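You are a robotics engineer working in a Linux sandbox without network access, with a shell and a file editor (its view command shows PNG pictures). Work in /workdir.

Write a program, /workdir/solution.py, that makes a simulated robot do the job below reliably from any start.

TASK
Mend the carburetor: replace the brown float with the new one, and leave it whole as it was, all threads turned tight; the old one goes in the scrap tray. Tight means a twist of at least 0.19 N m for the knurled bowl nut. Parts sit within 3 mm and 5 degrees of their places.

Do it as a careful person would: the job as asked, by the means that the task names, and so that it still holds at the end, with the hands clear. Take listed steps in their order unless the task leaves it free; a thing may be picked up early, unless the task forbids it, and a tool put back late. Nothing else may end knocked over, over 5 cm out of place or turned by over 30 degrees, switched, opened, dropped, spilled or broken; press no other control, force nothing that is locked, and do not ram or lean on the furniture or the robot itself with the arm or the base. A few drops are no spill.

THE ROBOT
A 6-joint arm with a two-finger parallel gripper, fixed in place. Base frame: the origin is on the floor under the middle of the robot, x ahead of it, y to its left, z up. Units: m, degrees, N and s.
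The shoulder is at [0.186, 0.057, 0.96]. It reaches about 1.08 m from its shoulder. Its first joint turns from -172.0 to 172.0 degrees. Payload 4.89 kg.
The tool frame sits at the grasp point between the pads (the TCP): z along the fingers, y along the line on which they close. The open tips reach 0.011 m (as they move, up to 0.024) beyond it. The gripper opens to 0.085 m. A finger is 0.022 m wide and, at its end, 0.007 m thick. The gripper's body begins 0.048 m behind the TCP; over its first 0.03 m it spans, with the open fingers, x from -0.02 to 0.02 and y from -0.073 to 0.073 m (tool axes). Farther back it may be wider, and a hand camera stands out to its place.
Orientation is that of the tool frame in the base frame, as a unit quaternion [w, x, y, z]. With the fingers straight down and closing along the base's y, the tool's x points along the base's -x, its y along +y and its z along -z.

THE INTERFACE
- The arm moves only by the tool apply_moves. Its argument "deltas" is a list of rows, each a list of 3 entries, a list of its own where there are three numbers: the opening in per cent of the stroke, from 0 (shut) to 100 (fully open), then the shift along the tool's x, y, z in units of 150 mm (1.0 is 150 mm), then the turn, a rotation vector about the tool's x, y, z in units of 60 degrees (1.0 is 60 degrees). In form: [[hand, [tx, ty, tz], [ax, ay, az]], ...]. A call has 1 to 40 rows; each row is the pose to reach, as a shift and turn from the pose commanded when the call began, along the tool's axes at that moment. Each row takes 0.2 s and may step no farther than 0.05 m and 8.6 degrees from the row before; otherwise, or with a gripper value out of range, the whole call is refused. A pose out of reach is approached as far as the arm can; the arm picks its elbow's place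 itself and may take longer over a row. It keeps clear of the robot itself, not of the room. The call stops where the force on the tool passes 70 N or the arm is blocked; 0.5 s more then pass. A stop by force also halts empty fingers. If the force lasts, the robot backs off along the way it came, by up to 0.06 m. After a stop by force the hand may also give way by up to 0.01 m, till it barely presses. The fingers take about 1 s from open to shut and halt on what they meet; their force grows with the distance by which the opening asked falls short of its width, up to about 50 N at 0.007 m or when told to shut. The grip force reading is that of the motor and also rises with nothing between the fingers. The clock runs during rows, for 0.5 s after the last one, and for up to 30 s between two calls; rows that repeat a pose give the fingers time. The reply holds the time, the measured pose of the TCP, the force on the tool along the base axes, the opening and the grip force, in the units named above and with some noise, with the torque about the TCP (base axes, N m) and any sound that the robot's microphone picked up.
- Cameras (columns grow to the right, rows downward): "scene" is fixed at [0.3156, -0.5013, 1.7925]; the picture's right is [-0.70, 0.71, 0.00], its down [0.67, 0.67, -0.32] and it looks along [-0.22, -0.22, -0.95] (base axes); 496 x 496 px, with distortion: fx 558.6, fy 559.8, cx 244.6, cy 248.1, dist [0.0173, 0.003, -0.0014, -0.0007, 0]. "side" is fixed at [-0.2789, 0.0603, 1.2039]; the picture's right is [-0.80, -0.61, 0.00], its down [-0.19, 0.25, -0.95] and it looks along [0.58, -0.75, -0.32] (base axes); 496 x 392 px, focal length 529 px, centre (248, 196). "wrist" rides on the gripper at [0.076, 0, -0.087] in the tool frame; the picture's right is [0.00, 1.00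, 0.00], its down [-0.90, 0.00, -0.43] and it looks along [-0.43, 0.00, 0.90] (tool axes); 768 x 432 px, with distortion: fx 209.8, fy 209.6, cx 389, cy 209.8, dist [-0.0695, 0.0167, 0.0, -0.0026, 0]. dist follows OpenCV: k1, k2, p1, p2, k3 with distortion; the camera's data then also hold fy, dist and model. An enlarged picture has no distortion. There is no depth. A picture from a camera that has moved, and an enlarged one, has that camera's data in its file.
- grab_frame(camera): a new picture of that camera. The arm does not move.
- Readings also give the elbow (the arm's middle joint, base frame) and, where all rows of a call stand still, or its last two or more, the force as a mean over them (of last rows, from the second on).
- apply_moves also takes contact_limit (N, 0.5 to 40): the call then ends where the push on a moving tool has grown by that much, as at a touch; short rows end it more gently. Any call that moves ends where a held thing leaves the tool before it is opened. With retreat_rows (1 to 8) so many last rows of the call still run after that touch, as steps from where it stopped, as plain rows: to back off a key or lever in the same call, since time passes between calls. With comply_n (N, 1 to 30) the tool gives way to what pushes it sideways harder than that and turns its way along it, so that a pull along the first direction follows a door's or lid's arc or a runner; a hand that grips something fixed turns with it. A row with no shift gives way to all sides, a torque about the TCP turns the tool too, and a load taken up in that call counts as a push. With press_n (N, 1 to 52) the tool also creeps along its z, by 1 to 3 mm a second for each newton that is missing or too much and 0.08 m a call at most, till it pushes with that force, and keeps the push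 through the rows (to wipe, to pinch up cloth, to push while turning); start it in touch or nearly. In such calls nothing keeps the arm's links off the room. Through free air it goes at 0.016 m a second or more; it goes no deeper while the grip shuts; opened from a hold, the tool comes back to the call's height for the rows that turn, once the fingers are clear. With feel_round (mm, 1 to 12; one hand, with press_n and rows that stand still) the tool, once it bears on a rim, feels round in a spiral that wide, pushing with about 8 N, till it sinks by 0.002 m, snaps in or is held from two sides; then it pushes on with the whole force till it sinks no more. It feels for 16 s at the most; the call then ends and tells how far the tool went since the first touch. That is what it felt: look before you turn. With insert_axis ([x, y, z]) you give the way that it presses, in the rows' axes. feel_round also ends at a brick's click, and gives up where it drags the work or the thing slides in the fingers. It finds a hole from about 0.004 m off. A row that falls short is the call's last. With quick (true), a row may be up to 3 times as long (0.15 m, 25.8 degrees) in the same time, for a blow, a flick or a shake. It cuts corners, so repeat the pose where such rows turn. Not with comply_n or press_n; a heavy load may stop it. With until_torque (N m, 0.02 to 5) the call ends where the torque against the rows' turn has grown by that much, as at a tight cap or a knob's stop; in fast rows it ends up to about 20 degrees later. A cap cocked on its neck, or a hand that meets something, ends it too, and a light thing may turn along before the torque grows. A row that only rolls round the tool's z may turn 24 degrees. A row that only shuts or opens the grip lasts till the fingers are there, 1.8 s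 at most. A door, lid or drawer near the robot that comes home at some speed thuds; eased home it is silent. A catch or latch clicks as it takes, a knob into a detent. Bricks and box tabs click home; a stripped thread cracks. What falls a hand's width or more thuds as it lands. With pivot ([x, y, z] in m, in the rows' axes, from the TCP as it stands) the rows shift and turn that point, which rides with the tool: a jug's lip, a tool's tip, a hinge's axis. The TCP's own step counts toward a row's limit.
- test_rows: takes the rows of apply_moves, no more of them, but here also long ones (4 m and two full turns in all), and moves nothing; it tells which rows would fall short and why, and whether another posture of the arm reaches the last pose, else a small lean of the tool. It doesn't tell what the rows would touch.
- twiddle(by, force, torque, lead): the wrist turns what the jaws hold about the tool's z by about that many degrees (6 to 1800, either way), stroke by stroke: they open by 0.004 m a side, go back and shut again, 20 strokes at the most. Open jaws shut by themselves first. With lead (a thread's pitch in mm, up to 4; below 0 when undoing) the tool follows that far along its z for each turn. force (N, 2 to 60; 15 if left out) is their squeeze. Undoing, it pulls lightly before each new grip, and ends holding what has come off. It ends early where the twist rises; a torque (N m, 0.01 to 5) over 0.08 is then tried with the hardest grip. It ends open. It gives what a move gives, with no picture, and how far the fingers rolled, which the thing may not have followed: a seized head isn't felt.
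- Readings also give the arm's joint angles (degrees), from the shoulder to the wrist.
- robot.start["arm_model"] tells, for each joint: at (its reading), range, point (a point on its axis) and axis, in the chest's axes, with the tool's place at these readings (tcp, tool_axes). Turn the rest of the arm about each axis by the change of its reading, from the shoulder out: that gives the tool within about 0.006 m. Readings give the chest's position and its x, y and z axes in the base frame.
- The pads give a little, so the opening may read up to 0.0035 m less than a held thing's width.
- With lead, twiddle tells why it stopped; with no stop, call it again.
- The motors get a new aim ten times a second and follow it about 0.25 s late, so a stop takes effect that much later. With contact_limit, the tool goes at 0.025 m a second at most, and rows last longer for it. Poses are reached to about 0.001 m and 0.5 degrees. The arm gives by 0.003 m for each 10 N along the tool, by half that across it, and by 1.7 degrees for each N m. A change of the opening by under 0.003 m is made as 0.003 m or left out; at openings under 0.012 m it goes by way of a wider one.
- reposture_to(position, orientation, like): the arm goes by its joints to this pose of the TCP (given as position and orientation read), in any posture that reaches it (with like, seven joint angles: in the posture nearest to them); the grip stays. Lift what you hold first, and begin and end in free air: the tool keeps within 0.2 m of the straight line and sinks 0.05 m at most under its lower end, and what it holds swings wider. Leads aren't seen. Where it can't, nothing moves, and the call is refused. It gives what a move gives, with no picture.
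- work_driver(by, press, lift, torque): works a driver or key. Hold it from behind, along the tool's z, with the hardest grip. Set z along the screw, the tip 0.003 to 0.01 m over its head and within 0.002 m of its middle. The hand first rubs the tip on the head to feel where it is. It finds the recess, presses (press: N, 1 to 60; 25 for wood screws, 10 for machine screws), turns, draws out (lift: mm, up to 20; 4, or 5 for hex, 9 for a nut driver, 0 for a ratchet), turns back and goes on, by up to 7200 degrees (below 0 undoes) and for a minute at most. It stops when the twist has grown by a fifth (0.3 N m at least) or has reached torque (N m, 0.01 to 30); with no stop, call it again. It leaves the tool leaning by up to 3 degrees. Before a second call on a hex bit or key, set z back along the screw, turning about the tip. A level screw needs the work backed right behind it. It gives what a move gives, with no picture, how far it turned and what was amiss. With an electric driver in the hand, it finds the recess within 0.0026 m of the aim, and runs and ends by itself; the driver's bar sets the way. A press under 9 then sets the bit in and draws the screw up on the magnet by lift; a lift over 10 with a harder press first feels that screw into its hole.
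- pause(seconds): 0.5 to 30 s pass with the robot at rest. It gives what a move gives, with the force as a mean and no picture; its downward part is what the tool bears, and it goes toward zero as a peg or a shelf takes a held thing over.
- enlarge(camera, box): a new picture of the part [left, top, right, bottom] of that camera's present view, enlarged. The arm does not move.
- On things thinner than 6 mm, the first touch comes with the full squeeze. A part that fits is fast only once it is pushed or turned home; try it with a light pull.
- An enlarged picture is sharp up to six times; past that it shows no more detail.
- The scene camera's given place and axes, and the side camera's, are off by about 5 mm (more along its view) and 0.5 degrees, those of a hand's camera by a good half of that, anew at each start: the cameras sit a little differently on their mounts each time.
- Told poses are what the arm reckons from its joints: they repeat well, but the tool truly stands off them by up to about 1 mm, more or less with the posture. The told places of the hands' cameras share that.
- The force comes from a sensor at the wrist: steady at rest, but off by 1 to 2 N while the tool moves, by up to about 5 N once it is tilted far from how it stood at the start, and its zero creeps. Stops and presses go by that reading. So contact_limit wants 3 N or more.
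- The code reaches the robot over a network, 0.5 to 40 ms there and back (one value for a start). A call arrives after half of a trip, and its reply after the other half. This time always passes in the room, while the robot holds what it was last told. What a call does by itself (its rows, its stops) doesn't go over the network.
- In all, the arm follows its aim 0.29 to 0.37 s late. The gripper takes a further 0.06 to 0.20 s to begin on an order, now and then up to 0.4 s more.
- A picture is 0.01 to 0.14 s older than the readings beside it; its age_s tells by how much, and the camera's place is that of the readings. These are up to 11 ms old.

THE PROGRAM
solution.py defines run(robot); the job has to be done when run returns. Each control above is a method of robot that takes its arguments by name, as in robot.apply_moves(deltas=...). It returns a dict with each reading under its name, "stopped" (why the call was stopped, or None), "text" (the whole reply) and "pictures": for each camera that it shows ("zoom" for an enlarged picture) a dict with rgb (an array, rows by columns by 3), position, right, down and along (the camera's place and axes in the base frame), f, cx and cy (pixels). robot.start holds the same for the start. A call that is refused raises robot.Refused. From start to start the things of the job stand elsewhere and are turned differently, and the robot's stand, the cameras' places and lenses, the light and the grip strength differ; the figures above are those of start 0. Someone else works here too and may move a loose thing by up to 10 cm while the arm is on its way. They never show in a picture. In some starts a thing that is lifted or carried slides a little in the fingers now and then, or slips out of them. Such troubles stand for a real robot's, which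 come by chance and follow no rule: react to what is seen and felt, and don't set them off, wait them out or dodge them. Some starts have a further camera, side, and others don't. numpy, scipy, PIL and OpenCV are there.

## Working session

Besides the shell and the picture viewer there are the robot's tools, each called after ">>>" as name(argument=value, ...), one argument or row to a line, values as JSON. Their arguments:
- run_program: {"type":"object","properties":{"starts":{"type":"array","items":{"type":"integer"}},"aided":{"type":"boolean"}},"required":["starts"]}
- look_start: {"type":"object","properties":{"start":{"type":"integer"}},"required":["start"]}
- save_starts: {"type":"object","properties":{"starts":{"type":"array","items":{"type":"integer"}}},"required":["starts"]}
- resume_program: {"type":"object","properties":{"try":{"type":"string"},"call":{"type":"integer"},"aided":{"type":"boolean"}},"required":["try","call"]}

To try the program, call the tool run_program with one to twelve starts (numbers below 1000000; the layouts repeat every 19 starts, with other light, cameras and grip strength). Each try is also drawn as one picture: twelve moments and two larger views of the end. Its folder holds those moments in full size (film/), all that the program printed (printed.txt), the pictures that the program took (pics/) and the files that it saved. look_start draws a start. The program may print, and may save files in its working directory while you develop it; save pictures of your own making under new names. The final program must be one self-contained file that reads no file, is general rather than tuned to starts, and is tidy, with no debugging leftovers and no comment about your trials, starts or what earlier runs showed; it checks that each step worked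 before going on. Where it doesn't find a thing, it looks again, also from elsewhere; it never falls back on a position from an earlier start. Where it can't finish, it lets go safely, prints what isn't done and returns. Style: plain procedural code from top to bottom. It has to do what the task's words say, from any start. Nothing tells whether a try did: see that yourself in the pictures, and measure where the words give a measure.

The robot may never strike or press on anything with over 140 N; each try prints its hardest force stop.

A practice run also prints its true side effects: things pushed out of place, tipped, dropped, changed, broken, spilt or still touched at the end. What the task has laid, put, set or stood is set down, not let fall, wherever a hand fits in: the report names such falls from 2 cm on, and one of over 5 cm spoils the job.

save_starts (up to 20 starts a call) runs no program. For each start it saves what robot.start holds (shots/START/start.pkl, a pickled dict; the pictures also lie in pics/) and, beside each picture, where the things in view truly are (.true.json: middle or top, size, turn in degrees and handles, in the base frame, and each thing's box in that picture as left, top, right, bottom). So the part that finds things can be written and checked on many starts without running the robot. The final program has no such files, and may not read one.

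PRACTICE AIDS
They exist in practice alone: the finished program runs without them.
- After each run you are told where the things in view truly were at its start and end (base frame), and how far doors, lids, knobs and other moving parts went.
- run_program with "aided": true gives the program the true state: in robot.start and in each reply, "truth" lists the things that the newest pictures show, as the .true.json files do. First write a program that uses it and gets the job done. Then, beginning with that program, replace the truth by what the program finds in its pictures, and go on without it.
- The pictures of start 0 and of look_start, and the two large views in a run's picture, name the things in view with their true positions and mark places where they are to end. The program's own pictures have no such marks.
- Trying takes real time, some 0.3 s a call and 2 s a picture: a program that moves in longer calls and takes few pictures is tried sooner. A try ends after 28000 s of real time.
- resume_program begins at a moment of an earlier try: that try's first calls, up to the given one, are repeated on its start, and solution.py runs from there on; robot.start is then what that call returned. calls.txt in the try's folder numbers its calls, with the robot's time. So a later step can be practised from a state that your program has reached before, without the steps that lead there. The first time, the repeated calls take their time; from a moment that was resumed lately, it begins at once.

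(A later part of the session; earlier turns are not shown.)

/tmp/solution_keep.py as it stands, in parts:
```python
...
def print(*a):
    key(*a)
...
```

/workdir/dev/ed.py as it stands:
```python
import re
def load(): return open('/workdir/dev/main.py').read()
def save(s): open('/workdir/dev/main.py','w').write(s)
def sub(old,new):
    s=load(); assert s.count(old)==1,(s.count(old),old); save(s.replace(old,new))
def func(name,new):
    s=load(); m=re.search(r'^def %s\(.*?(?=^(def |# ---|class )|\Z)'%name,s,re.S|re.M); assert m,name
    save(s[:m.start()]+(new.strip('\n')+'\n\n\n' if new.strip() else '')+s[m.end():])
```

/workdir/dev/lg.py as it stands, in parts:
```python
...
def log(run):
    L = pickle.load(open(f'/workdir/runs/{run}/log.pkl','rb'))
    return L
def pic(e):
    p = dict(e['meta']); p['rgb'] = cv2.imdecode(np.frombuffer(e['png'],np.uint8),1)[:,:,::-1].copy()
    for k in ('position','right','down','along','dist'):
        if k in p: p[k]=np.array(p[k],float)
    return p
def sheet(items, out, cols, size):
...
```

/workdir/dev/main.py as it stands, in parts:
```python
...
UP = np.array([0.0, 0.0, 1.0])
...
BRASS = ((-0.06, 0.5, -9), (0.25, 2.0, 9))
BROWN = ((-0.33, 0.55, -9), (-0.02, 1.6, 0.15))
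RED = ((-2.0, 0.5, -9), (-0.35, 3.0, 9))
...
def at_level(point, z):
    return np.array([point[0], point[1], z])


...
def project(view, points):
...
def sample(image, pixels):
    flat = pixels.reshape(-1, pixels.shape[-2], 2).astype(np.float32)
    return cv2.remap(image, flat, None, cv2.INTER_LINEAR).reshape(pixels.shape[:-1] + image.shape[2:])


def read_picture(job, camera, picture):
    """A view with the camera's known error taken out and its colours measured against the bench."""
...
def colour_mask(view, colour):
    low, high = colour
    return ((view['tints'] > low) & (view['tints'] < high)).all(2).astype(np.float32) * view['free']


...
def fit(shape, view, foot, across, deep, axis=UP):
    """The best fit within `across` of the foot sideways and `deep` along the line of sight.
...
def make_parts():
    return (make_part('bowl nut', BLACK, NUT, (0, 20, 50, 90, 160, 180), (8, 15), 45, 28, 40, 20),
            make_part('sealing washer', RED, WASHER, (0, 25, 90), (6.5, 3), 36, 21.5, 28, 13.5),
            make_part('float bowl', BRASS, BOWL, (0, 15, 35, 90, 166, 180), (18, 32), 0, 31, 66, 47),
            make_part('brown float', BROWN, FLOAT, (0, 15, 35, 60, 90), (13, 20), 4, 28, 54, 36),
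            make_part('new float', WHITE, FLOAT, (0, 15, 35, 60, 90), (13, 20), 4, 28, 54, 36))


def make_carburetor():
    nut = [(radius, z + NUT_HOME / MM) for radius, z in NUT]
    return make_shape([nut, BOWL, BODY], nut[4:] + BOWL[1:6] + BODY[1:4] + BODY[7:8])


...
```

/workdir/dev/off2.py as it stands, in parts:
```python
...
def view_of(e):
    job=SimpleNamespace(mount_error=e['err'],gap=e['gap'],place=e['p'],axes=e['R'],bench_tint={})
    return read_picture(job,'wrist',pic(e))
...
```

```bash
cd /workdir; ls runs/027_start45/pics | grep png | sed -n 40,75p; cat dev/off4.py; cat dev/lg.py; cat dev/wrap.py | head -150
```

```text
146_wrist.png
147_zoom.png
148_wrist.png
151_wrist.png
156_zoom.png
158_zoom.png
163_zoom.png
170_wrist.png
171_zoom.png
172_wrist.png
175_wrist.png
176_zoom.png
177_scene.png
180_wrist.png
181_scene.png
184_wrist.png
185_zoom.png
188_wrist.png
189_zoom.png
192_wrist.png
193_zoom.png
197_wrist.png
198_zoom.png
201_wrist.png
204_wrist.png
205_zoom.png
208_wrist.png
209_zoom.png
212_wrist.png
213_zoom.png
214_scene.png
217_wrist.png
218_zoom.png
219_wrist.png
223_wrist.png
224_zoom.png
import sys, time, glob; sys.path.insert(0,'/workdir/dev')
from lg import log, pic, sheet
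import main
from main import *
from off2 import view_of, draw
nut,washer,bowl,old,new=parts=make_parts()
NAMES={'bowl nut':'knurled bowl nut','sealing washer':'red sealing washer'}
for run in sys.argv[2:]:
    L=log(run); last=None
    deck=[at_level(t['centre'],0.808) for e in L for t in e['truth'] or [] if t['name']=='knurled bowl nut'][0]
    job=SimpleNamespace(deck=deck); count={}
    for i,e in enumerate(L):
        if 'dist' in e['meta'] or e['cam']!='wrist' or '/inspect' not in e['tag'] or not e['truth']: continue
        part=[p for p in parts if e['tag'].endswith(p.name)][0]
        if sys.argv[1] not in part.name: continue
        ts=[t for t in e['truth'] if t['name']==NAMES.get(part.name,part.name)]
        v=view_of(e); t0=time.time()
        if not ts or not (abs(project(v,np.array(ts[0]['centre']))-[384,216])<[284,156]).all():
            r=ray(v,v['rgb'].shape[1::-1]/np.array(2)); g=v['origin']+r*(0.7405+part.height/2-v['origin'][2])/r[2]; g[2]=0.7405
            if ts and (abs(project(v,np.array(ts[0]['centre']))-[384,216])<[484,316]).all(): continue
            f=fit_any_way(job,v,part,g)
            print('FP' if f else 'ok',run,i,part.name,'absent', f and 'q %.2f tilt %.0f'%(f.quality,tilt_of(f.axis)),'%.1fs'%(time.time()-t0)); continue
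        t=ts[0]; c=np.array(t['centre']); k=(part.name,tuple(t['centre'])); count[k]=count.get(k,0)+1
        if count[k]>3 or t['tilt']==0 and count[k]>1: continue
        ground=at_level(c+[0.003,-0.002,0],0.7405 if c[2]<0.78 else c[2]-part.height/2)
        f=fit_any_way(job,v,part,ground)
        tt=t['tilt'] if part in (nut,bowl) or t['tilt']<170 else 0
        if not f: print('XX',run,i,part.name,'z %.3f'%c[2],t['tilt'],'none %.1fs'%(time.time()-t0)); continue
        print('  ' if abs(tilt_of(f.axis)-tt)<7 and np.linalg.norm(f.foot+f.axis*part.height/2-c)<0.004 else 'XX',run,i,part.name,'z %.3f'%c[2],t['tilt'],'-> %.0f q %.2f'%(tilt_of(f.axis),f.quality),((f.foot+f.axis*part.height/2-c)*1000).round(1),'%.1fs'%(time.time()-t0))
import pickle, cv2, numpy as np, sys
np.set_printoptions(precision=4, suppress=True, linewidth=200)
def log(run):
    L = pickle.load(open(f'/workdir/runs/{run}/log.pkl','rb'))
    return L
def pic(e):
    p = dict(e['meta']); p['rgb'] = cv2.imdecode(np.frombuffer(e['png'],np.uint8),1)[:,:,::-1].copy()
    for k in ('position','right','down','along','dist'):
        if k in p: p[k]=np.array(p[k],float)
    return p
def sheet(items, out, cols, size):
    ims=[]
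    for im,lab in items:
        im=np.ascontiguousarray(im[:,:,::-1]); h,w=im.shape[:2]; s=size/w
        im=cv2.resize(im,(size,round(h*s)),interpolation=cv2.INTER_AREA if s<1 else cv2.INTER_CUBIC)
        cv2.putText(im,lab,(3,14),0,0.45,(0,255,255),1); ims.append(im)
    rows=[]
    for i in range(0,len(ims),cols):
        r=ims[i:i+cols]; H=max(x.shape[0] for x in r)
        c=np.zeros((H,size*cols,3),np.uint8)
        for j,x in enumerate(r): c[:x.shape[0],j*size:(j+1)*size]=x
        rows.append(c)
    cv2.imwrite(out,np.vstack(rows))
if __name__=='__main__':
    import re
    items=[]
    for run in sys.argv[4:]:
        for i,e in enumerate(log(run)):
            if re.search(sys.argv[3], e['tag']): items.append((pic(e)['rgb'], f"{run} {i} {e['tag']} {e['gap']}"))
    sheet(items,'/tmp/m1.png',int(sys.argv[1]),int(sys.argv[2])); print(len(items))


# ================================================================ practice logging
import pickle, time as _time, traceback, builtins
np.set_printoptions(precision=4, suppress=True, linewidth=200)
LOG, OUT, TRUE, KEY = [], [], {}, []
NAMES = {'bowl nut': 'knurled bowl nut', 'sealing washer': 'red sealing washer'}
CTX = {'job': None, 'n': 0, 'clock': 0, 'stack': []}
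def say(*a):
    OUT.append(f"[{CTX['n']} {CTX['clock']}] " + '  ' * len(CTX['stack']) + ' '.join(str(x) for x in a))
def key(*a):
    say('KEY', *a); KEY.append(f"{CTX['n']}: " + ' '.join(str(x) for x in a))
def print(*a):
    key(*a)
class Spy:
    def __init__(self, robot):
        self.r = robot; self.start = robot.start; self.Refused = robot.Refused
        self.keep(robot.start)
    def keep(self, r):
        for t in r.get('truth') or []:
            if 'centre' in t: TRUE[t['name']] = dict(t, n=CTX['n'])
    def __getattr__(self, name):
        def call(**kw):
            r = getattr(self.r, name)(**kw)
            CTX['n'] += 1; CTX['clock'] = r.get('clock', CTX['clock']); self.keep(r)
            job = CTX['job']
            if name in ('grab_frame', 'enlarge'):
                pic = list(r['pictures'].values())[0]
                LOG.append(dict(tag=f"{CTX['n']} " + '/'.join(CTX['stack'][-2:]), cam=kw['camera'], meta={k: v for k, v in pic.items() if k != 'rgb'}, p=job.place.copy(), R=job.axes.copy(), gap=job.gap, truth=r.get('truth'), err=job.mount_error.copy(), png=cv2.imencode('.png', pic['rgb'][:, :, ::-1])[1].tobytes()))
                say(name, kw['camera'], 'pic', len(LOG) - 1)
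            elif name == 'test_rows':
                CTX['tests'] = CTX.get('tests', 0) + 1
                say(name, r['text'][:150])
            else:
                skip = ('chest', 'elbow', 'joints allow', 'clock', 'orientation', 'joint angles')
                say(name, {k: v for k, v in kw.items() if k != 'deltas'}, len(kw.get('deltas', [])), '; '.join(l[:150] for l in r['text'].split('\n') if not l.startswith(skip)))
                for l in r['text'].split('\n'):
                    if 'out of reach' in l or 'blocked' in l or 'hear' in l or 'sound' in l or 'passed' in l: key(name, l[:110])
            return r
        return call
def true_mid(part):
    t = TRUE.get(NAMES.get(part.name, part.name))
    return t and (np.array(t['centre']), t['tilt'], t['n'])
def mm(v): return (np.array(v) * 1000).round(1).tolist()
def traced(name, after=None):
    f = globals()[name]
    def g(*a, **k):
        label = name + ''.join(' ' + x.name for x in a if hasattr(x, 'name'))
        say('>', label); CTX['stack'].append(label)
        try: r = f(*a, **k)
        finally: CTX['stack'].pop()
        say('<', label, r if isinstance(r, (bool, np.bool_)) else '', after(r, *a) if after else '')
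        return r
    globals()[name] = g
def _accept(r, job, part, view, found):
    t = true_mid(part); fresh = t and t[2] == CTX['n']
    s = f"q {found.quality:.2f} tilt {tilt_of(found.axis):.0f} head {np.degrees(np.arctan2(found.axis[1], found.axis[0])):.0f} true {t and (mm(t[0]), t[1], fresh)}"
    mid = found.foot + found.axis * part.height / 2
    if not r:
        if fresh and apart(t[0], mid) < 0.015: key('MISSED', part.name, '/'.join(CTX['stack'][-1:]), s)
        return s + f' at {mm(mid)}'
    mid = part.place + part.axis * part.height / 2
    tt = t and (t[1] if part.name in ('bowl nut', 'float bowl') else min(t[1], 180 - t[1]))
    if not fresh or np.linalg.norm(mid - t[0]) > 0.003 or abs(tt - tilt_of(part.axis)) > 7: key('measure off', part.name, t and mm(mid - t[0]), s)
    return s + f" place {mm(part.place)} free-place {mm(found.foot - part.place)} ERR {t and mm(mid - t[0])}"
def _hold(r, job):
    if not job.held: return ''
    h = job.held; t = true_mid(h.part); axis = job.axes @ h.axis
    tt = t and (t[1] if h.part.name in ('bowl nut', 'float bowl') else min(t[1], 180 - t[1]))
    if t and abs(tt - tilt_of(axis)) > 3: key('held tilt', h.part.name, t[1], 'believed %.0f' % tilt_of(axis))
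    return f"{h.part.name} q {CTX['q']:.2f} offset {mm(h.offset)} HELDERR {t and (mm(job.place + job.axes @ h.offset + axis * h.part.height / 2 - t[0]), t[1])}"
def _hover(r, job, *a):
    if not r: key('no hover'); return ''
    lean = lambda v: round(np.degrees(np.arctan2(-v[0], -v[2])))
    y = r.axes[:, 1]
    return f"lean {lean(UP @ r.axes)} then {lean(r.upward)} yaw {(np.degrees(np.arctan2(y[1], y[0]) - bearing(r.point)) + 90) % 360 - 180:.0f} cost {r.cost * 1000:.1f} point {mm(r.point)}"
def _deck(r, job, *a):
    t = TRUE.get('knurled bowl nut') or TRUE.get('float bowl')
    return f"deck {job.deck is not None and mm(job.deck)} DECKERR {t and job.deck is not None and mm(job.deck - at_level(t['centre'], 0.808))} mount {mm(job.mount_error)}"
def _tray(r, job):
    t = TRUE.get('scrap tray')
    return f"TRAYERR {t and mm(job.tray.place - t['centre'])[:2]}"
def _down(r, job, foot, *a):
    if not r: key('not down', job.held and job.held.part.name, 'high', job.held and mm(job.place + job.axes @ job.held.offset - foot), job.force)
    return ''
def _take(r, job, part):
    if not r: key('not taken', part.name, job.gap)
    return _hold(r, job)
_fit = fit
def fit(*a, **k):
    r = _fit(*a, **k); CTX['q'] = r.quality
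    if 'inspect' not in ''.join(CTX['stack'][-1:]): say('fit q %.2f' % r.quality, mm(r.foot))
    return r
_begin = begin
def begin(robot):
    CTX['job'] = _begin(robot)
    return CTX['job']
for _n, _f in dict(accept=_accept, hover=_hover, measure=None, inspect=None, check_hold=_hold, take=_take, find_carburetor=_deck, approach_carburetor=_deck, calibrate=_deck, find_tray=_tray, set_down=_down,
                   transfer=None, find=None, park=None, scrap=None, thread_on=None, screw_on=None, tighten=None, withdraw=None, unscrew=None).items():
    traced(_n, _f)
_run = run
def run(robot):
    t0 = _time.time()
    try:
        _run(Spy(robot))
    except Exception:
        key(traceback.format_exc()[-900:])
    finally:
        pickle.dump(LOG, open('log.pkl', 'wb')); open('out.txt', 'w').write('\n'.join(OUT) + '\n')
        builtins.print('\n'.join(k[:260] if 'Trace' not in k and 'File' not in k else k for k in KEY[-16:]))
        builtins.print('calls', CTX['n'], 'tests', CTX.get('tests'), 'pics', len(LOG), 'clock', CTX['clock'], 'real', round(_time.time() - t0), 'cpu', round(_time.process_time()), 'nut yaw', TRUE.get('knurled bowl nut', {}).get('yaw'))
```

```bash
cd /workdir; cat dev/off2.py | head -30; cat > /tmp/a.py <<'E'
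import sys; sys.path.insert(0,'/workdir/dev')
from lg import log, pic, sheet
from main import *
from off2 import view_of
L=log('027_start45')
items=[]
for i in (42,44,61,68):
    e=L[i]; v=view_of(e)
    items.append((v['rgb'],str(i)))
    m=colour_mask(v,BROWN)
    items.append((np.uint8(np.dstack([m]*3)*255),'mask'))
sheet(items,'/tmp/m1.png',2,560)
E
python /tmp/a.py
```

```text
import sys, time; sys.path.insert(0,'/workdir/dev')
from lg import log, pic, sheet
from main import *
np.set_printoptions(precision=3, suppress=True, linewidth=200)
def view_of(e):
    job=SimpleNamespace(mount_error=e['err'],gap=e['gap'],place=e['p'],axes=e['R'],bench_tint={})
    return read_picture(job,'wrist',pic(e))
def draw(view,shape,f):
    im=view['rgb'].copy(); pts,_=visible_rims(shape,view,f.foot,f.axis)
    for x,y in project(view,f.foot+pts): cv2.circle(im,(int(round(x)),int(round(y))),1,(255,255,0),-1)
    return im
if __name__=='__main__':
    nut=make_parts()[0]
    shape=make_shape([NUT],NUT,[NUT[1:3],NUT[3:5]])
    items=[]
    for run,ids in (('017_start10',(70,71,77,78,79)),('017_start15',(79,82))):
        L=log(run)
        for i in ids:
            e=L[i]; v=view_of(e); t=[t for t in e['truth'] if t['name']=='knurled bowl nut'][0]
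            c=np.array(t['centre'])+[0.002,-0.002,0]; res=[]; t0=time.time()
            for tilt in (0,180,50,90):
                for a in (range(0,360,30) if tilt%180 else [0]):
                    ax=np.cos(np.radians(tilt))*UP+np.sin(np.radians(tilt))*heading(np.radians(a))
                    foot=c-ax*0.0075; foot[2]=0.7405-(nut.hull@frame_of(ax)[2]).min()
                    f=fit(shape,v,foot,0.008,0.008,ax,10 if tilt%180 else 0)
                    res.append((f.quality,f.hits,tilt,a,f,1000*(f.foot[2]+(nut.hull@frame_of(f.axis)[2]).min()-0.74)))
            res.sort(key=lambda r:-r[0])
            print(run,i,t['tilt'],t.get('yaw'),'%.1fs'%(time.time()-t0))
            for r in res[:5]: print('   q %.2f hits %.0f tilt %d a %d'%r[:4], r[4].axis, 'dz %.1f'%r[5])
            items.append((draw(v,shape,res[0][4]),f'{run} {i}'))
```

View /tmp/m1.png

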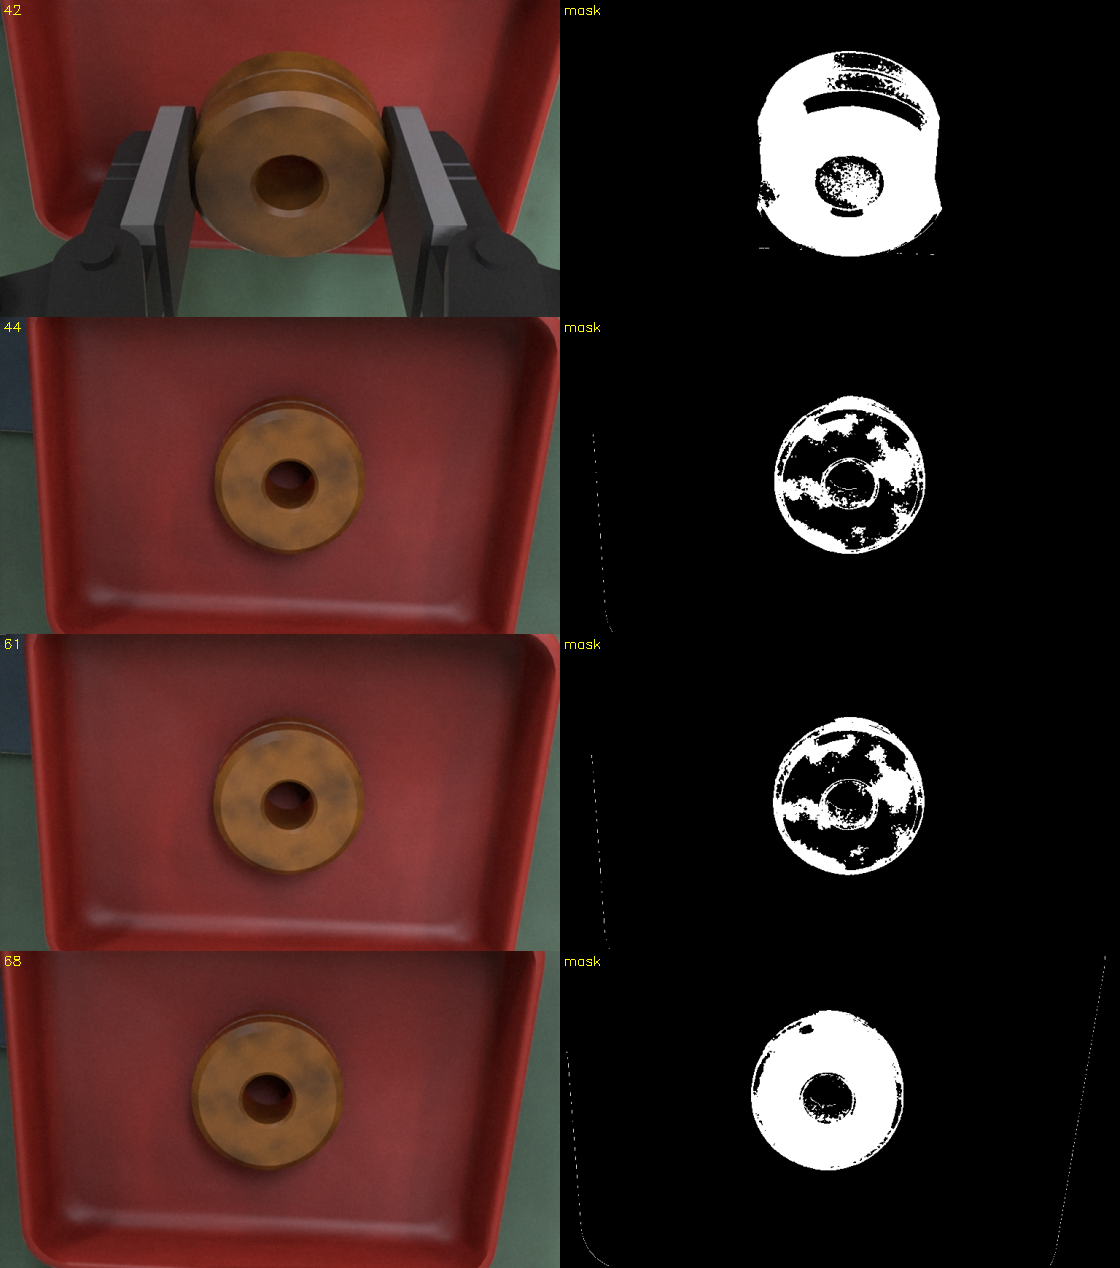

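```bash
cd /workdir; cat > dev/tints.py <<'E'
import sys, glob, os, pickle; sys.path.insert(0,'/workdir/dev')
from lg import log, pic, sheet
from main import *
from off2 import view_of
parts=make_parts()
NAMES={'bowl nut':'knurled bowl nut','sealing washer':'red sealing washer'}
rows=[]
for d in sorted(glob.glob('/workdir/runs/02[0-9]_*')+glob.glob('/workdir/runs/01[5-9]_*')):
    run=os.path.basename(d)
    if not os.path.exists(d+'/log.pkl'): continue
    L=log(run); tint={}
    for i,e in enumerate(L):
        if e['cam']!='wrist' or not e['truth'] or 'err' not in e: continue
        ps=[p for p in parts if e['tag'].endswith(p.name)]
        wide='dist' in e['meta']
        if not ps: continue
        job=SimpleNamespace(mount_error=e['err'],gap=e['gap'],place=e['p'],axes=e['R'],bench_tint=tint)
        v=read_picture(job,'wrist',pic(e))
        if wide: continue
        part=ps[0]
        ts=[t for t in e['truth'] if t['name']==NAMES.get(part.name,part.name)]
        if not ts or ts[0]['tilt']>2: continue
        foot=np.array(ts[0]['centre'])-UP*part.height/2
        px=project(v,foot+part.face); fr=sample(v['free'],px)>0
        if fr.sum()<12: continue
        t=sample(v['tints'],px)[fr]
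        share=sample(colour_mask(v,part.colour),px)[fr].mean()
        rows.append((run,i,part.name,e['tag'].split('/')[-1].split()[0],float(ts[0]['centre'][2]),share,np.median(t,0),t))
pickle.dump(rows,open('/tmp/tints.pkl','wb'))
E
time python dev/tints.py; cat > /tmp/b.py <<'E'
import pickle, numpy as np
np.set_printoptions(precision=2, suppress=True, linewidth=200)
rows=pickle.load(open('/tmp/tints.pkl','rb'))
for name in sorted({r[2] for r in rows}):
    R=[r for r in rows if r[2]==name]
    m=np.array([r[6] for r in R]); s=np.array([r[5] for r in R])
    print(name,len(R),'share pct',np.percentile(s,[0,1,5,25,50]))
    print(np.percentile(m,[0,1,5,50,95,99,100],axis=0).T)
    for r in sorted(R,key=lambda r:r[5])[:12]: print('   ',r[0],r[1],r[3],'z %.3f share %.2f'%(r[4],r[5]),r[6])
E
python /tmp/b.py
```

```text
bowl nut 1017 share pct [0.93 0.99 1.   1.   1.  ]
[[-0.22 -0.21 -0.2  -0.19 -0.18 -0.16 -0.15]
 [ 0.05  0.05  0.06  0.08  0.12  0.14  0.17]
 [-1.42 -1.13 -0.94 -0.72 -0.61 -0.55 -0.46]]
    027_start34 19 measure z 0.866 share 0.93 [-0.18  0.08 -1.14]
    022_start9 18 measure z 0.865 share 0.96 [-0.18  0.07 -0.97]
    018_start9 18 measure z 0.865 share 0.97 [-0.17  0.09 -0.96]
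    021_start5 18 measure z 0.866 share 0.97 [-0.18  0.1  -1.08]
    019_start9 18 measure z 0.865 share 0.98 [-0.17  0.07 -0.95]
    017_start11 79 measure z 0.854 share 0.98 [-0.19  0.08 -0.78]
    022_start13 22 inspect z 0.747 share 0.98 [-0.2   0.09 -0.88]
    021_start2 150 inspect z 0.747 share 0.98 [-0.2   0.08 -0.62]
    026_start26 21 inspect z 0.747 share 0.99 [-0.2   0.09 -0.85]
    026_start26 132 measure z 0.748 share 0.99 [-0.19  0.1  -1.3 ]
    022_start9 154 measure z 0.857 share 0.99 [-0.2   0.08 -0.74]
    027_start34 16 measure z 0.854 share 1.00 [-0.21  0.08 -0.82]
brown float 303 share pct [0.   0.61 0.89 0.9  0.92]
[[-0.17 -0.17 -0.16 -0.12 -0.09 -0.09 -0.08]
 [ 0.72  0.74  0.77  0.93  1.04  1.07  1.1 ]
 [-0.52 -0.48 -0.42 -0.2   0.03  0.14  0.29]]
    022_start1 61 measure z 0.754 share 0.00 [-0.13  0.9   0.29]
    027_start45 61 inspect z 0.754 share 0.28 [-0.1   0.98  0.18]
    027_start45 44 inspect z 0.754 share 0.31 [-0.1   0.99  0.18]
    022_start1 65 inspect z 0.754 share 0.61 [-0.1   1.01  0.14]
    022_start1 59 inspect z 0.754 share 0.63 [-0.11  1.02  0.14]
    022_start1 62 measure z 0.754 share 0.63 [-0.13  0.86  0.14]
    026_start25 76 measure z 0.750 share 0.64 [-0.15  0.77  0.12]
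    016_start1 44 measure z 0.754 share 0.65 [-0.11  0.97  0.13]
    026_start25 67 measure z 0.750 share 0.75 [-0.15  0.77  0.12]
    015_start3 35 measure z 0.822 share 0.89 [-0.12  0.97 -0.11]
    015_start3 36 measure z 0.822 share 0.89 [-0.15  0.84 -0.3 ]
    015_start3 37 measure z 0.822 share 0.89 [-0.16  0.77 -0.4 ]
float bowl 599 share pct [0.92 0.92 0.92 0.94 1.  ]
[[ 0.03  0.03  0.04  0.04  0.06  0.07  0.07]
 [ 0.76  0.77  0.8   0.84  0.87  0.89  0.91]
 [-0.07 -0.02  0.04  0.16  0.27  0.32  0.48]]
    015_start0 33 measure z 0.826 share 0.92 [0.05 0.83 0.24]
    015_start0 34 measure z 0.826 share 0.92 [0.05 0.83 0.15]
    016_start0 35 measure z 0.826 share 0.92 [0.05 0.83 0.23]
    016_start0 36 measure z 0.826 share 0.92 [0.04 0.82 0.16]
    016_start1 33 measure z 0.826 share 0.92 [0.04 0.84 0.15]
    017_start10 33 measure z 0.826 share 0.92 [0.04 0.82 0.14]
    017_start10 34 measure z 0.826 share 0.92 [0.04 0.83 0.06]
    017_start11 31 measure z 0.826 share 0.92 [0.04 0.84 0.15]
    017_start15 31 measure z 0.826 share 0.92 [0.04 0.86 0.17]
    017_start15 32 measure z 0.826 share 0.92 [0.04 0.85 0.12]
    017_start19 40 measure z 0.826 share 0.92 [0.05 0.83 0.28]
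    017_start19 41 measure z 0.826 share 0.92 [0.05 0.85 0.22]
new float 289 share pct [0.85 0.89 1.   1.   1.  ]
[[-0.2  -0.19 -0.19 -0.18 -0.17 -0.16 -0.15]
 [ 0.04  0.09  0.09  0.11  0.13  0.16  0.16]
 [ 0.31  0.49  0.57  0.77  0.88  0.94  0.96]]
    027_start36 54 measure z 0.750 share 0.85 [-0.17  0.14  0.5 ]
    022_start14 90 measure z 0.750 share 0.86 [-0.16  0.14  0.5 ]
    022_start14 96 measure z 0.750 share 0.86 [-0.16  0.13  0.52]
    026_start25 94 measure z 0.750 share 0.90 [-0.17  0.13  0.57]
    017_start12 49 measure z 0.750 share 0.95 [-0.17  0.12  0.51]
    016_start0 66 measure z 0.750 share 0.97 [-0.16  0.16  0.31]
    016_start0 58 measure z 0.750 share 1.00 [-0.18  0.09  0.73]
    016_start0 64 measure z 0.750 share 1.00 [-0.19  0.1   0.81]
    016_start0 65 measure z 0.750 share 1.00 [-0.16  0.16  0.49]
    016_start0 68 measure z 0.822 share 1.00 [-0.18  0.09  0.87]
    016_start1 47 measure z 0.750 share 1.00 [-0.18  0.09  0.87]
    016_start1 48 measure z 0.750 share 1.00 [-0.17  0.11  0.81]
sealing washer 554 share pct [0.8  0.81 0.83 0.83 0.97]
[[-0.6  -0.59 -0.57 -0.56 -0.53 -0.52 -0.49]
 [ 0.86  0.89  0.91  1.06  1.14  1.16  1.18]
 [-0.81 -0.76 -0.68 -0.26 -0.1  -0.04  0.01]]
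    017_start20 25 measure z 0.846 share 0.80 [-0.54  0.88 -0.49]
    021_start7 24 inspect z 0.845 share 0.81 [-0.57  1.07 -0.04]
    022_start15 158 inspect z 0.845 share 0.81 [-0.56  1.1  -0.18]
    026_start27 134 inspect z 0.845 share 0.81 [-0.56  1.07 -0.13]
    027_start37 24 measure z 0.846 share 0.81 [-0.53  0.9  -0.57]
    022_start9 138 inspect z 0.845 share 0.81 [-0.56  1.07 -0.13]
    027_start37 22 inspect z 0.845 share 0.81 [-0.56  1.06 -0.11]
    022_start10 31 inspect z 0.845 share 0.81 [-0.56  1.06 -0.11]
    026_start30 25 inspect z 0.845 share 0.82 [-0.57  1.1  -0.14]
    027_start44 22 inspect z 0.845 share 0.82 [-0.57  1.1  -0.14]
    022_start8 30 inspect z 0.845 share 0.82 [-0.56  1.05 -0.16]
    016_start0 80 measure z 0.845 share 0.82 [-0.56  1.06 -0.13]
real	3m34.161s
user	3m28.576s
sys	0m4.372s
```

```bash
cd /workdir; python - <<'E'
import sys; sys.path.insert(0,'dev')
from ed import *
sub("BROWN = ((-0.33, 0.55, -9), (-0.02, 1.6, 0.15))","BROWN = ((-0.33, 0.55, -9), (-0.02, 1.6, 0.7))")
E
grep -n "^BROWN" dev/main.py; cat dev/main.py dev/wrap.py > solution.py
cat > dev/near.sh <<'E'
#!/bin/bash
for d in "$@"; do
 f=$d/out.txt
 echo "$(basename $d) inspectFalse $(grep -c '< inspect .* False' $f) notTaken $(grep -c 'KEY not taken' $f) notDown $(grep -c 'KEY not down' $f) slips $(grep -c 'slipped' $f) nohover $(grep -c 'no hover' $f) minq $(grep -o '< accept .* True q [0-9.]*' $f | awk '{print $NF}' | sort | head -1) calibq $(sed -n '1,/< calibrate/p' $f | grep -o 'fit q [0-9.]*' | awk '{print $3}' | tr '\n' ' ') last $(tail -1 $f | cut -d']' -f1)]"
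done
E
chmod +x dev/near.sh; dev/near.sh runs/027_*; python -m pyflakes dev/main.py 2>&1 | head
```

```text
21:BROWN = ((-0.33, 0.55, -9), (-0.02, 1.6, 0.7))
027_start33 inspectFalse 1 notTaken 0 notDown 1 slips 3 nohover 3 minq 0.67 calibq 0.77 0.79 0.82 0.83 0.86 0.83 0.86  last [468 927.5]
027_start34 inspectFalse 0 notTaken 0 notDown 0 slips 0 nohover 0 minq 0.74 calibq 0.55 0.36 0.73 0.84 0.84 0.84 0.85 0.85  last [286 678.7]
027_start35 inspectFalse 0 notTaken 0 notDown 0 slips 0 nohover 0 minq 0.72 calibq 0.59 0.33 0.28 0.78 0.85 0.87 0.80 0.84 0.86  last [290 695.2]
027_start36 inspectFalse 1 notTaken 1 notDown 0 slips 0 nohover 0 minq 0.75 calibq 0.78 0.81 0.84 0.86 0.86 0.84 0.86  last [301 701.3]
027_start37 inspectFalse 0 notTaken 0 notDown 0 slips 0 nohover 0 minq 0.71 calibq 0.69 0.79 0.86 0.87 0.84 0.87 0.86  last [285 702.4]
027_start38 inspectFalse 0 notTaken 0 notDown 0 slips 0 nohover 0 minq 0.71 calibq 0.73 0.73 0.84 0.83 0.84 0.87 0.85  last [346 688.8]
027_start39 inspectFalse 0 notTaken 0 notDown 0 slips 0 nohover 0 minq 0.70 calibq 0.79 0.48 0.82 0.87 0.87 0.83 0.85  last [331 695.1]
027_start40 inspectFalse 1 notTaken 0 notDown 0 slips 1 nohover 1 minq 0.73 calibq 0.60 0.79 0.85 0.87 0.84 0.85 0.87  last [311 713.2]
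027_start43 inspectFalse 0 notTaken 1 notDown 0 slips 0 nohover 0 minq 0.70 calibq 0.68 0.60 0.85 0.86 0.84 0.85 0.85  last [299 721.5]
027_start44 inspectFalse 0 notTaken 0 notDown 0 slips 0 nohover 0 minq 0.69 calibq 0.79 0.80 0.84 0.86 0.82 0.83 0.84  last [285 694.2]
027_start45 inspectFalse 9 notTaken 0 notDown 0 slips 0 nohover 0 minq 0.71 calibq 0.17 0.68 0.62 0.85 0.86 0.86 0.85 0.87  last [351 719.6]
027_start47 inspectFalse 0 notTaken 0 notDown 0 slips 0 nohover 0 minq 0.74 calibq 0.80 0.32 0.31 0.33 0.71 0.85 0.86 0.87 0.86 0.85  last [297 694.6]
python3.13: No module named pyflakes
```

```bash
cd /workdir; for s in 34 35 47 39; do echo == $s; sed -n '1,/< approach_carb/p' runs/027_start$s/out.txt | grep -E 'fit q|enlarge|DECKERR|apply' | cut -c1-140; done; cat > /tmp/a.py <<'E'
import sys; sys.path.insert(0,'/workdir/dev')
from lg import log, pic, sheet
items=[]
for run in ('027_start34','027_start35','027_start47'):
    L=log(run)
    for i,e in enumerate(L):
        if 'approach' in e['tag'] and 'dist' not in e['meta']: items.append((pic(e)['rgb'],f'{run} {i}'))
sheet(items,'/tmp/m1.png',3,480)
E
python /tmp/a.py
```

```text
== 34
[2 0]   enlarge scene pic 1
[2 0]   fit q 0.55 [809.1, -153.5, 805.4]
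[2 0] < find_carburetor  deck [809.1, -153.5, 805.4] DECKERR [-15.9, 16.5, -2.6] mount [0.0, 0.0, 0.0, 0.0, 0.0, 0.0]
[4 4.2]   apply_moves {} 11 position: [0.7109, -0.1337, 1.0273]; wrist_force: [0.6, 0.5, 0.6]; moment: [-0.07, 0.1, 0.02]; finger_gap: 0.085
[6 4.2]   enlarge wrist pic 3
[6 4.2]   fit q 0.36 [826.8, -170.5, 803.0]
[8 6.1]   apply_moves {} 4 position: [0.7318, -0.0353, 1.0278]; wrist_force: [0.1, -0.9, 0.5]; moment: [0.12, 0.02, -0.01]; finger_gap: 0.08
[10 6.1]   enlarge wrist pic 5
[10 6.1]   fit q 0.73 [821.0, -169.3, 810.0]
[12 8.5]   apply_moves {} 6 position: [0.8212, -0.1692, 0.9272]; wrist_force: [-0.3, 0.3, -0.1]; moment: [-0.05, -0.03, 0.0]; finger_gap: 0.
[13 8.5]   enlarge wrist pic 6
[13 8.5]   fit q 0.84 [822.3, -169.1, 811.1]
[14 9.8]   apply_moves {} 2 position: [0.8223, -0.1693, 0.927]; wrist_force: [-0.4, 0.2, 0.1]; moment: [-0.04, -0.04, 0.0]; finger_gap: 0.02
[15 10.9]   apply_moves {} 2 position: [0.8223, -0.1693, 0.9269]; wrist_force: [-0.3, 0.3, 0.1]; mean force: [-0.3, 0.3, 0.1]; moment: [-0.0
[16 14.8]   apply_moves {'contact_limit': 4} 22 position: [0.8225, -0.1691, 0.8862]; wrist_force: [0.7, 0.1, 1.2]; moment: [-0.02, 0.11, 0.0
[16 14.8] < approach_carburetor  deck [822.3, -169.1, 808.2] DECKERR [-2.7, 0.9, 0.2] mount [0.0, 0.0, 0.0, 0.0, 0.0, 0.0]
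== 35
[2 0]   enlarge scene pic 1
[2 0]   fit q 0.59 [827.4, -155.2, 804.4]
[2 0] < find_carburetor  deck [827.4, -155.2, 804.4] DECKERR [2.4, 14.8, -3.6] mount [0.0, 0.0, 0.0, 0.0, 0.0, 0.0]
[4 4.1]   apply_moves {} 12 position: [0.7294, -0.1345, 1.0268]; wrist_force: [0.3, 0.4, 0.5]; moment: [-0.07, 0.03, 0.0]; finger_gap: 0.085
[6 4.1]   enlarge wrist pic 3
[6 4.1]   fit q 0.33 [828.2, -169.3, 807.5]
[8 6.3]   apply_moves {} 4 position: [0.7493, -0.0374, 1.0262]; wrist_force: [0.9, -0.1, -0.1]; moment: [0.02, 0.12, -0.01]; finger_gap: 0.0
[10 6.3]   enlarge wrist pic 5
[10 6.3]   fit q 0.28 [827.0, -166.0, 809.7]
[12 8.7]   apply_moves {} 6 position: [0.7091, -0.2339, 1.0261]; wrist_force: [0.1, 0.6, 0.7]; moment: [-0.08, 0.03, 0.0]; finger_gap: 0.085
[14 8.7]   enlarge wrist pic 7
[14 8.7]   fit q 0.78 [831.1, -171.2, 802.4]
[16 11.1]   apply_moves {} 6 position: [0.8309, -0.1707, 0.9192]; wrist_force: [0.2, 0.2, 0.8]; moment: [-0.03, 0.02, -0.01]; finger_gap: 0.
[17 11.1]   enlarge wrist pic 8
[17 11.1]   fit q 0.85 [831.0, -170.5, 802.5]
[18 13.6]   apply_moves {} 2 position: [0.831, -0.1702, 0.9191]; wrist_force: [0.1, 0.0, 0.1]; moment: [0.0, 0.02, 0.0]; finger_gap: 0.0125;
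[19 14.7]   apply_moves {} 2 position: [0.831, -0.1702, 0.9191]; wrist_force: [0.0, -0.2, 0.3]; mean force: [0.08, -0.02, 0.16]; moment: [0.
[20 18.1]   apply_moves {'contact_limit': 4} 22 position: [0.8312, -0.1704, 0.886]; wrist_force: [0.7, 0.5, 1.9]; moment: [-0.07, 0.07, 0.01
[20 18.1] < approach_carburetor  deck [831.0, -170.5, 808.0] DECKERR [6.0, -0.5, -0.0] mount [0.0, 0.0, 0.0, 0.0, 0.0, 0.0]
== 47
[2 0]   enlarge scene pic 1
[2 0]   fit q 0.80 [823.1, -70.4, 812.7]
[2 0] < find_carburetor  deck [823.1, -70.4, 812.7] DECKERR [-1.9, -0.4, 4.7] mount [0.0, 0.0, 0.0, 0.0, 0.0, 0.0]
[4 4.1]   apply_moves {} 10 position: [0.7238, -0.0604, 1.0341]; wrist_force: [-0.5, -0.2, -0.3]; moment: [0.02, -0.07, 0.0]; finger_gap: 0.
[6 4.1]   enlarge wrist pic 3
[6 4.1]   fit q 0.32 [818.8, -68.5, 812.1]
[8 6.2]   apply_moves {} 4 position: [0.7328, 0.0388, 1.035]; wrist_force: [-0.7, -0.4, 0.2]; moment: [0.04, -0.09, 0.01]; finger_gap: 0.085
[10 6.2]   enlarge wrist pic 5
[10 6.2]   fit q 0.31 [825.2, -70.8, 803.6]
[12 8.9]   apply_moves {} 7 position: [0.7137, -0.1611, 1.0347]; wrist_force: [0.1, 0.1, -0.2]; moment: [-0.02, 0.03, 0.01]; finger_gap: 0.0
[14 8.9]   enlarge wrist pic 7
[14 8.9]   fit q 0.33 [818.8, -70.6, 812.5]
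[16 11.4]   apply_moves {} 7 position: [0.6133, 0.0498, 1.0348]; wrist_force: [0.2, -0.6, -0.1]; moment: [0.08, 0.02, 0.01]; finger_gap: 0.0
[18 11.4]   enlarge wrist pic 9
[18 11.4]   fit q 0.71 [823.1, -69.5, 806.4]
[20 14.0]   apply_moves {} 8 position: [0.8229, -0.0698, 0.9229]; wrist_force: [0.2, 0.1, 0.4]; moment: [-0.02, 0.02, 0.0]; finger_gap: 0.08
[21 14.0]   enlarge wrist pic 10
[21 14.0]   fit q 0.85 [822.9, -69.6, 806.8]
[22 16.4]   apply_moves {} 2 position: [0.8228, -0.0697, 0.923]; wrist_force: [-0.5, 0.2, 0.2]; moment: [-0.04, -0.07, 0.02]; finger_gap: 0.
[23 17.5]   apply_moves {} 2 position: [0.8228, -0.0696, 0.923]; wrist_force: [-0.1, 0.2, -0.1]; mean force: [-0.22, 0.18, 0.13]; moment: [-
[24 21.2]   apply_moves {'contact_limit': 4} 22 position: [0.8228, -0.0697, 0.8864]; wrist_force: [0.0, 0.0, 0.3]; moment: [0.01, -0.01, 0.0
[24 21.2] < approach_carburetor  deck [822.9, -69.6, 808.4] DECKERR [-2.1, 0.4, 0.4] mount [0.0, 0.0, 0.0, 0.0, 0.0, 0.0]
== 39
[2 0]   enlarge scene pic 1
[2 0]   fit q 0.79 [923.8, -67.6, 792.7]
[2 0] < find_carburetor  deck [923.8, -67.6, 792.7] DECKERR [-1.2, 2.4, -15.3] mount [0.0, 0.0, 0.0, 0.0, 0.0, 0.0]
[4 3.4]   apply_moves {} 8 position: [0.8239, -0.0601, 1.0147]; wrist_force: [-1.1, -0.8, 0.1]; moment: [0.13, -0.16, 0.0]; finger_gap: 0.08
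[6 3.4]   enlarge wrist pic 3
[6 3.4]   fit q 0.48 [926.0, -66.3, 809.1]
[8 5.6]   apply_moves {} 5 position: [0.9261, -0.0668, 0.926]; wrist_force: [-0.1, 0.0, 0.4]; moment: [0.01, -0.02, 0.01]; finger_gap: 0.085
[9 5.6]   enlarge wrist pic 4
[9 5.6]   fit q 0.82 [926.0, -66.4, 808.0]
[10 8.0]   apply_moves {} 2 position: [0.926, -0.0669, 0.9264]; wrist_force: [-0.2, 0.0, 0.6]; moment: [0.01, -0.02, 0.01]; finger_gap: 0.01
[11 9.1]   apply_moves {} 2 position: [0.926, -0.0669, 0.9264]; wrist_force: [-0.2, -0.1, 0.7]; mean force: [-0.3, -0.1, 0.67]; moment: [0.0
[12 13.0]   apply_moves {'contact_limit': 4} 23 position: [0.9263, -0.0663, 0.886]; wrist_force: [-0.6, -0.6, 0.6]; moment: [0.1, -0.11, 0.0
[12 13.0] < approach_carburetor  deck [926.0, -66.4, 808.0] DECKERR [1.0, 3.6, -0.0] mount [0.0, 0.0, 0.0, 0.0, 0.0, 0.0]
```

View /tmp/m1.png

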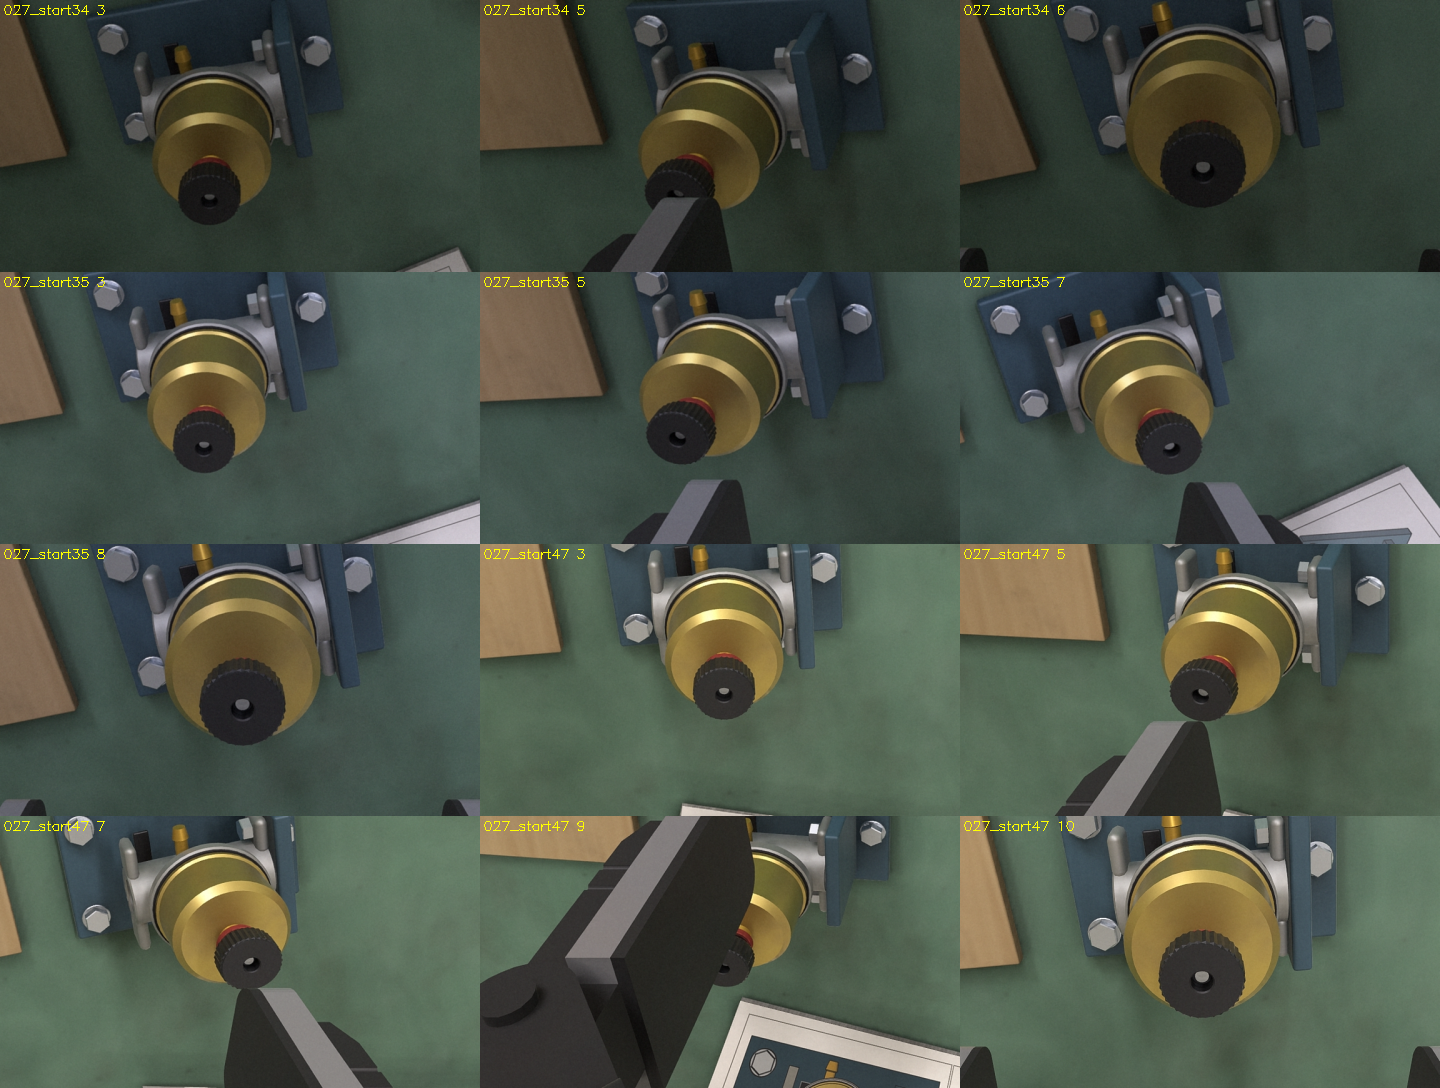

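```bash
cd /workdir; cat > /tmp/c.py <<'E'
import sys, glob, os, time; sys.path.insert(0,'/workdir/dev')
from lg import log, pic, sheet
from main import *
from off2 import view_of
shape=make_carburetor(); rng=np.random.default_rng(0)
res=[]
for d in sorted(glob.glob('/workdir/runs/02[67]_*')):
    run=os.path.basename(d); L=log(run)
    deck=[at_level(t['centre'],0.808) for e in L for t in e['truth'] or [] if t['name']=='knurled bowl nut'][0]
    es=[e for e in L if 'approach' in e['tag'] and 'dist' not in e['meta'] and e['p'][2]>1.0]
    for e in es:
        v=view_of(e); out=[]
        for k in range(4):
            g=deck+rng.uniform(-1,1,3)*[0.012,0.012,0.015]
            t0=time.time(); f=fit(shape,v,g,0.02,0.04); t1=time.time()
            f2=fit(shape,v,f.foot,0.005,0.012)
            out.append((f.quality,f2.quality)); res.append((f.quality,f2.quality,t1-t0,time.time()-t1))
        print(run,' '.join('%.2f>%.2f'%o for o in out),flush=True)
res=np.array(res); print((res[:,0]<0.4).mean(),(res[:,:2].max(1)<0.4).mean(),(res[:,0]<0.6).mean(),(res[:,:2].max(1)<0.6).mean(),res[:,2:].mean(0))
E
python /tmp/c.py
```

```text
026_start21 0.79>0.80 0.33>0.80 0.79>0.80 0.26>0.80
026_start22 0.26>0.79 0.47>0.79 0.28>0.79 0.79>0.79
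026_start22 0.79>0.80 0.47>0.80 0.79>0.80 0.80>0.80
026_start23 0.37>0.78 0.37>0.78 0.33>0.78 0.78>0.78
026_start24 0.40>0.81 0.39>0.82 0.31>0.82 0.32>0.82
026_start25 0.78>0.80 0.68>0.80 0.38>0.80 0.79>0.80
026_start25 0.77>0.77 0.77>0.76 0.76>0.76 0.34>0.76
026_start26 0.34>0.81 0.72>0.81 0.81>0.81 0.31>0.80
026_start27 0.79>0.79 0.77>0.79 0.31>0.80 0.78>0.79
026_start27 0.28>0.78 0.32>0.78 0.62>0.78 0.31>0.78
026_start27 0.25>0.79 0.79>0.79 0.79>0.78 0.77>0.78
026_start28 0.78>0.78 0.77>0.78 0.78>0.78 0.79>0.78
026_start29 0.36>0.81 0.36>0.80 0.80>0.80 0.80>0.80
026_start30 0.81>0.80 0.81>0.80 0.81>0.80 0.80>0.80
026_start31 0.81>0.81 0.81>0.81 0.81>0.81 0.81>0.81
026_start32 0.79>0.80 0.80>0.80 0.79>0.80 0.80>0.80
027_start33 0.45>0.79 0.79>0.79 0.79>0.79 0.79>0.79
027_start34 0.32>0.77 0.38>0.77 0.71>0.77 0.48>0.77
027_start34 0.76>0.76 0.63>0.76 0.70>0.76 0.70>0.76
027_start35 0.79>0.79 0.79>0.79 0.79>0.79 0.35>0.79
027_start35 0.81>0.81 0.52>0.81 0.80>0.81 0.81>0.81
027_start35 0.78>0.78 0.78>0.78 0.25>0.78 0.79>0.78
027_start36 0.80>0.80 0.29>0.80 0.81>0.80 0.80>0.80
027_start37 0.80>0.80 0.73>0.80 0.80>0.80 0.79>0.80
027_start38 0.38>0.74 0.31>0.74 0.43>0.74 0.73>0.74
027_start39 0.69>0.78 0.78>0.78 0.78>0.78 0.78>0.78
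027_start40 0.79>0.79 0.37>0.79 0.79>0.79 0.79>0.79
027_start43 0.62>0.77 0.76>0.77 0.77>0.77 0.76>0.77
027_start44 0.33>0.80 0.79>0.80 0.40>0.80 0.29>0.80
027_start45 0.81>0.81 0.29>0.81 0.81>0.81 0.81>0.81
027_start47 0.77>0.79 0.79>0.78 0.35>0.79 0.40>0.79
027_start47 0.79>0.80 0.80>0.80 0.58>0.80 0.31>0.80
027_start47 0.80>0.80 0.43>0.80 0.81>0.80 0.80>0.80
027_start47 0.67>0.69 0.68>0.69 0.69>0.69 0.47>0.70
0.2647058823529412 0.0 0.3382352941176471 0.0 [0.436 0.222]
```

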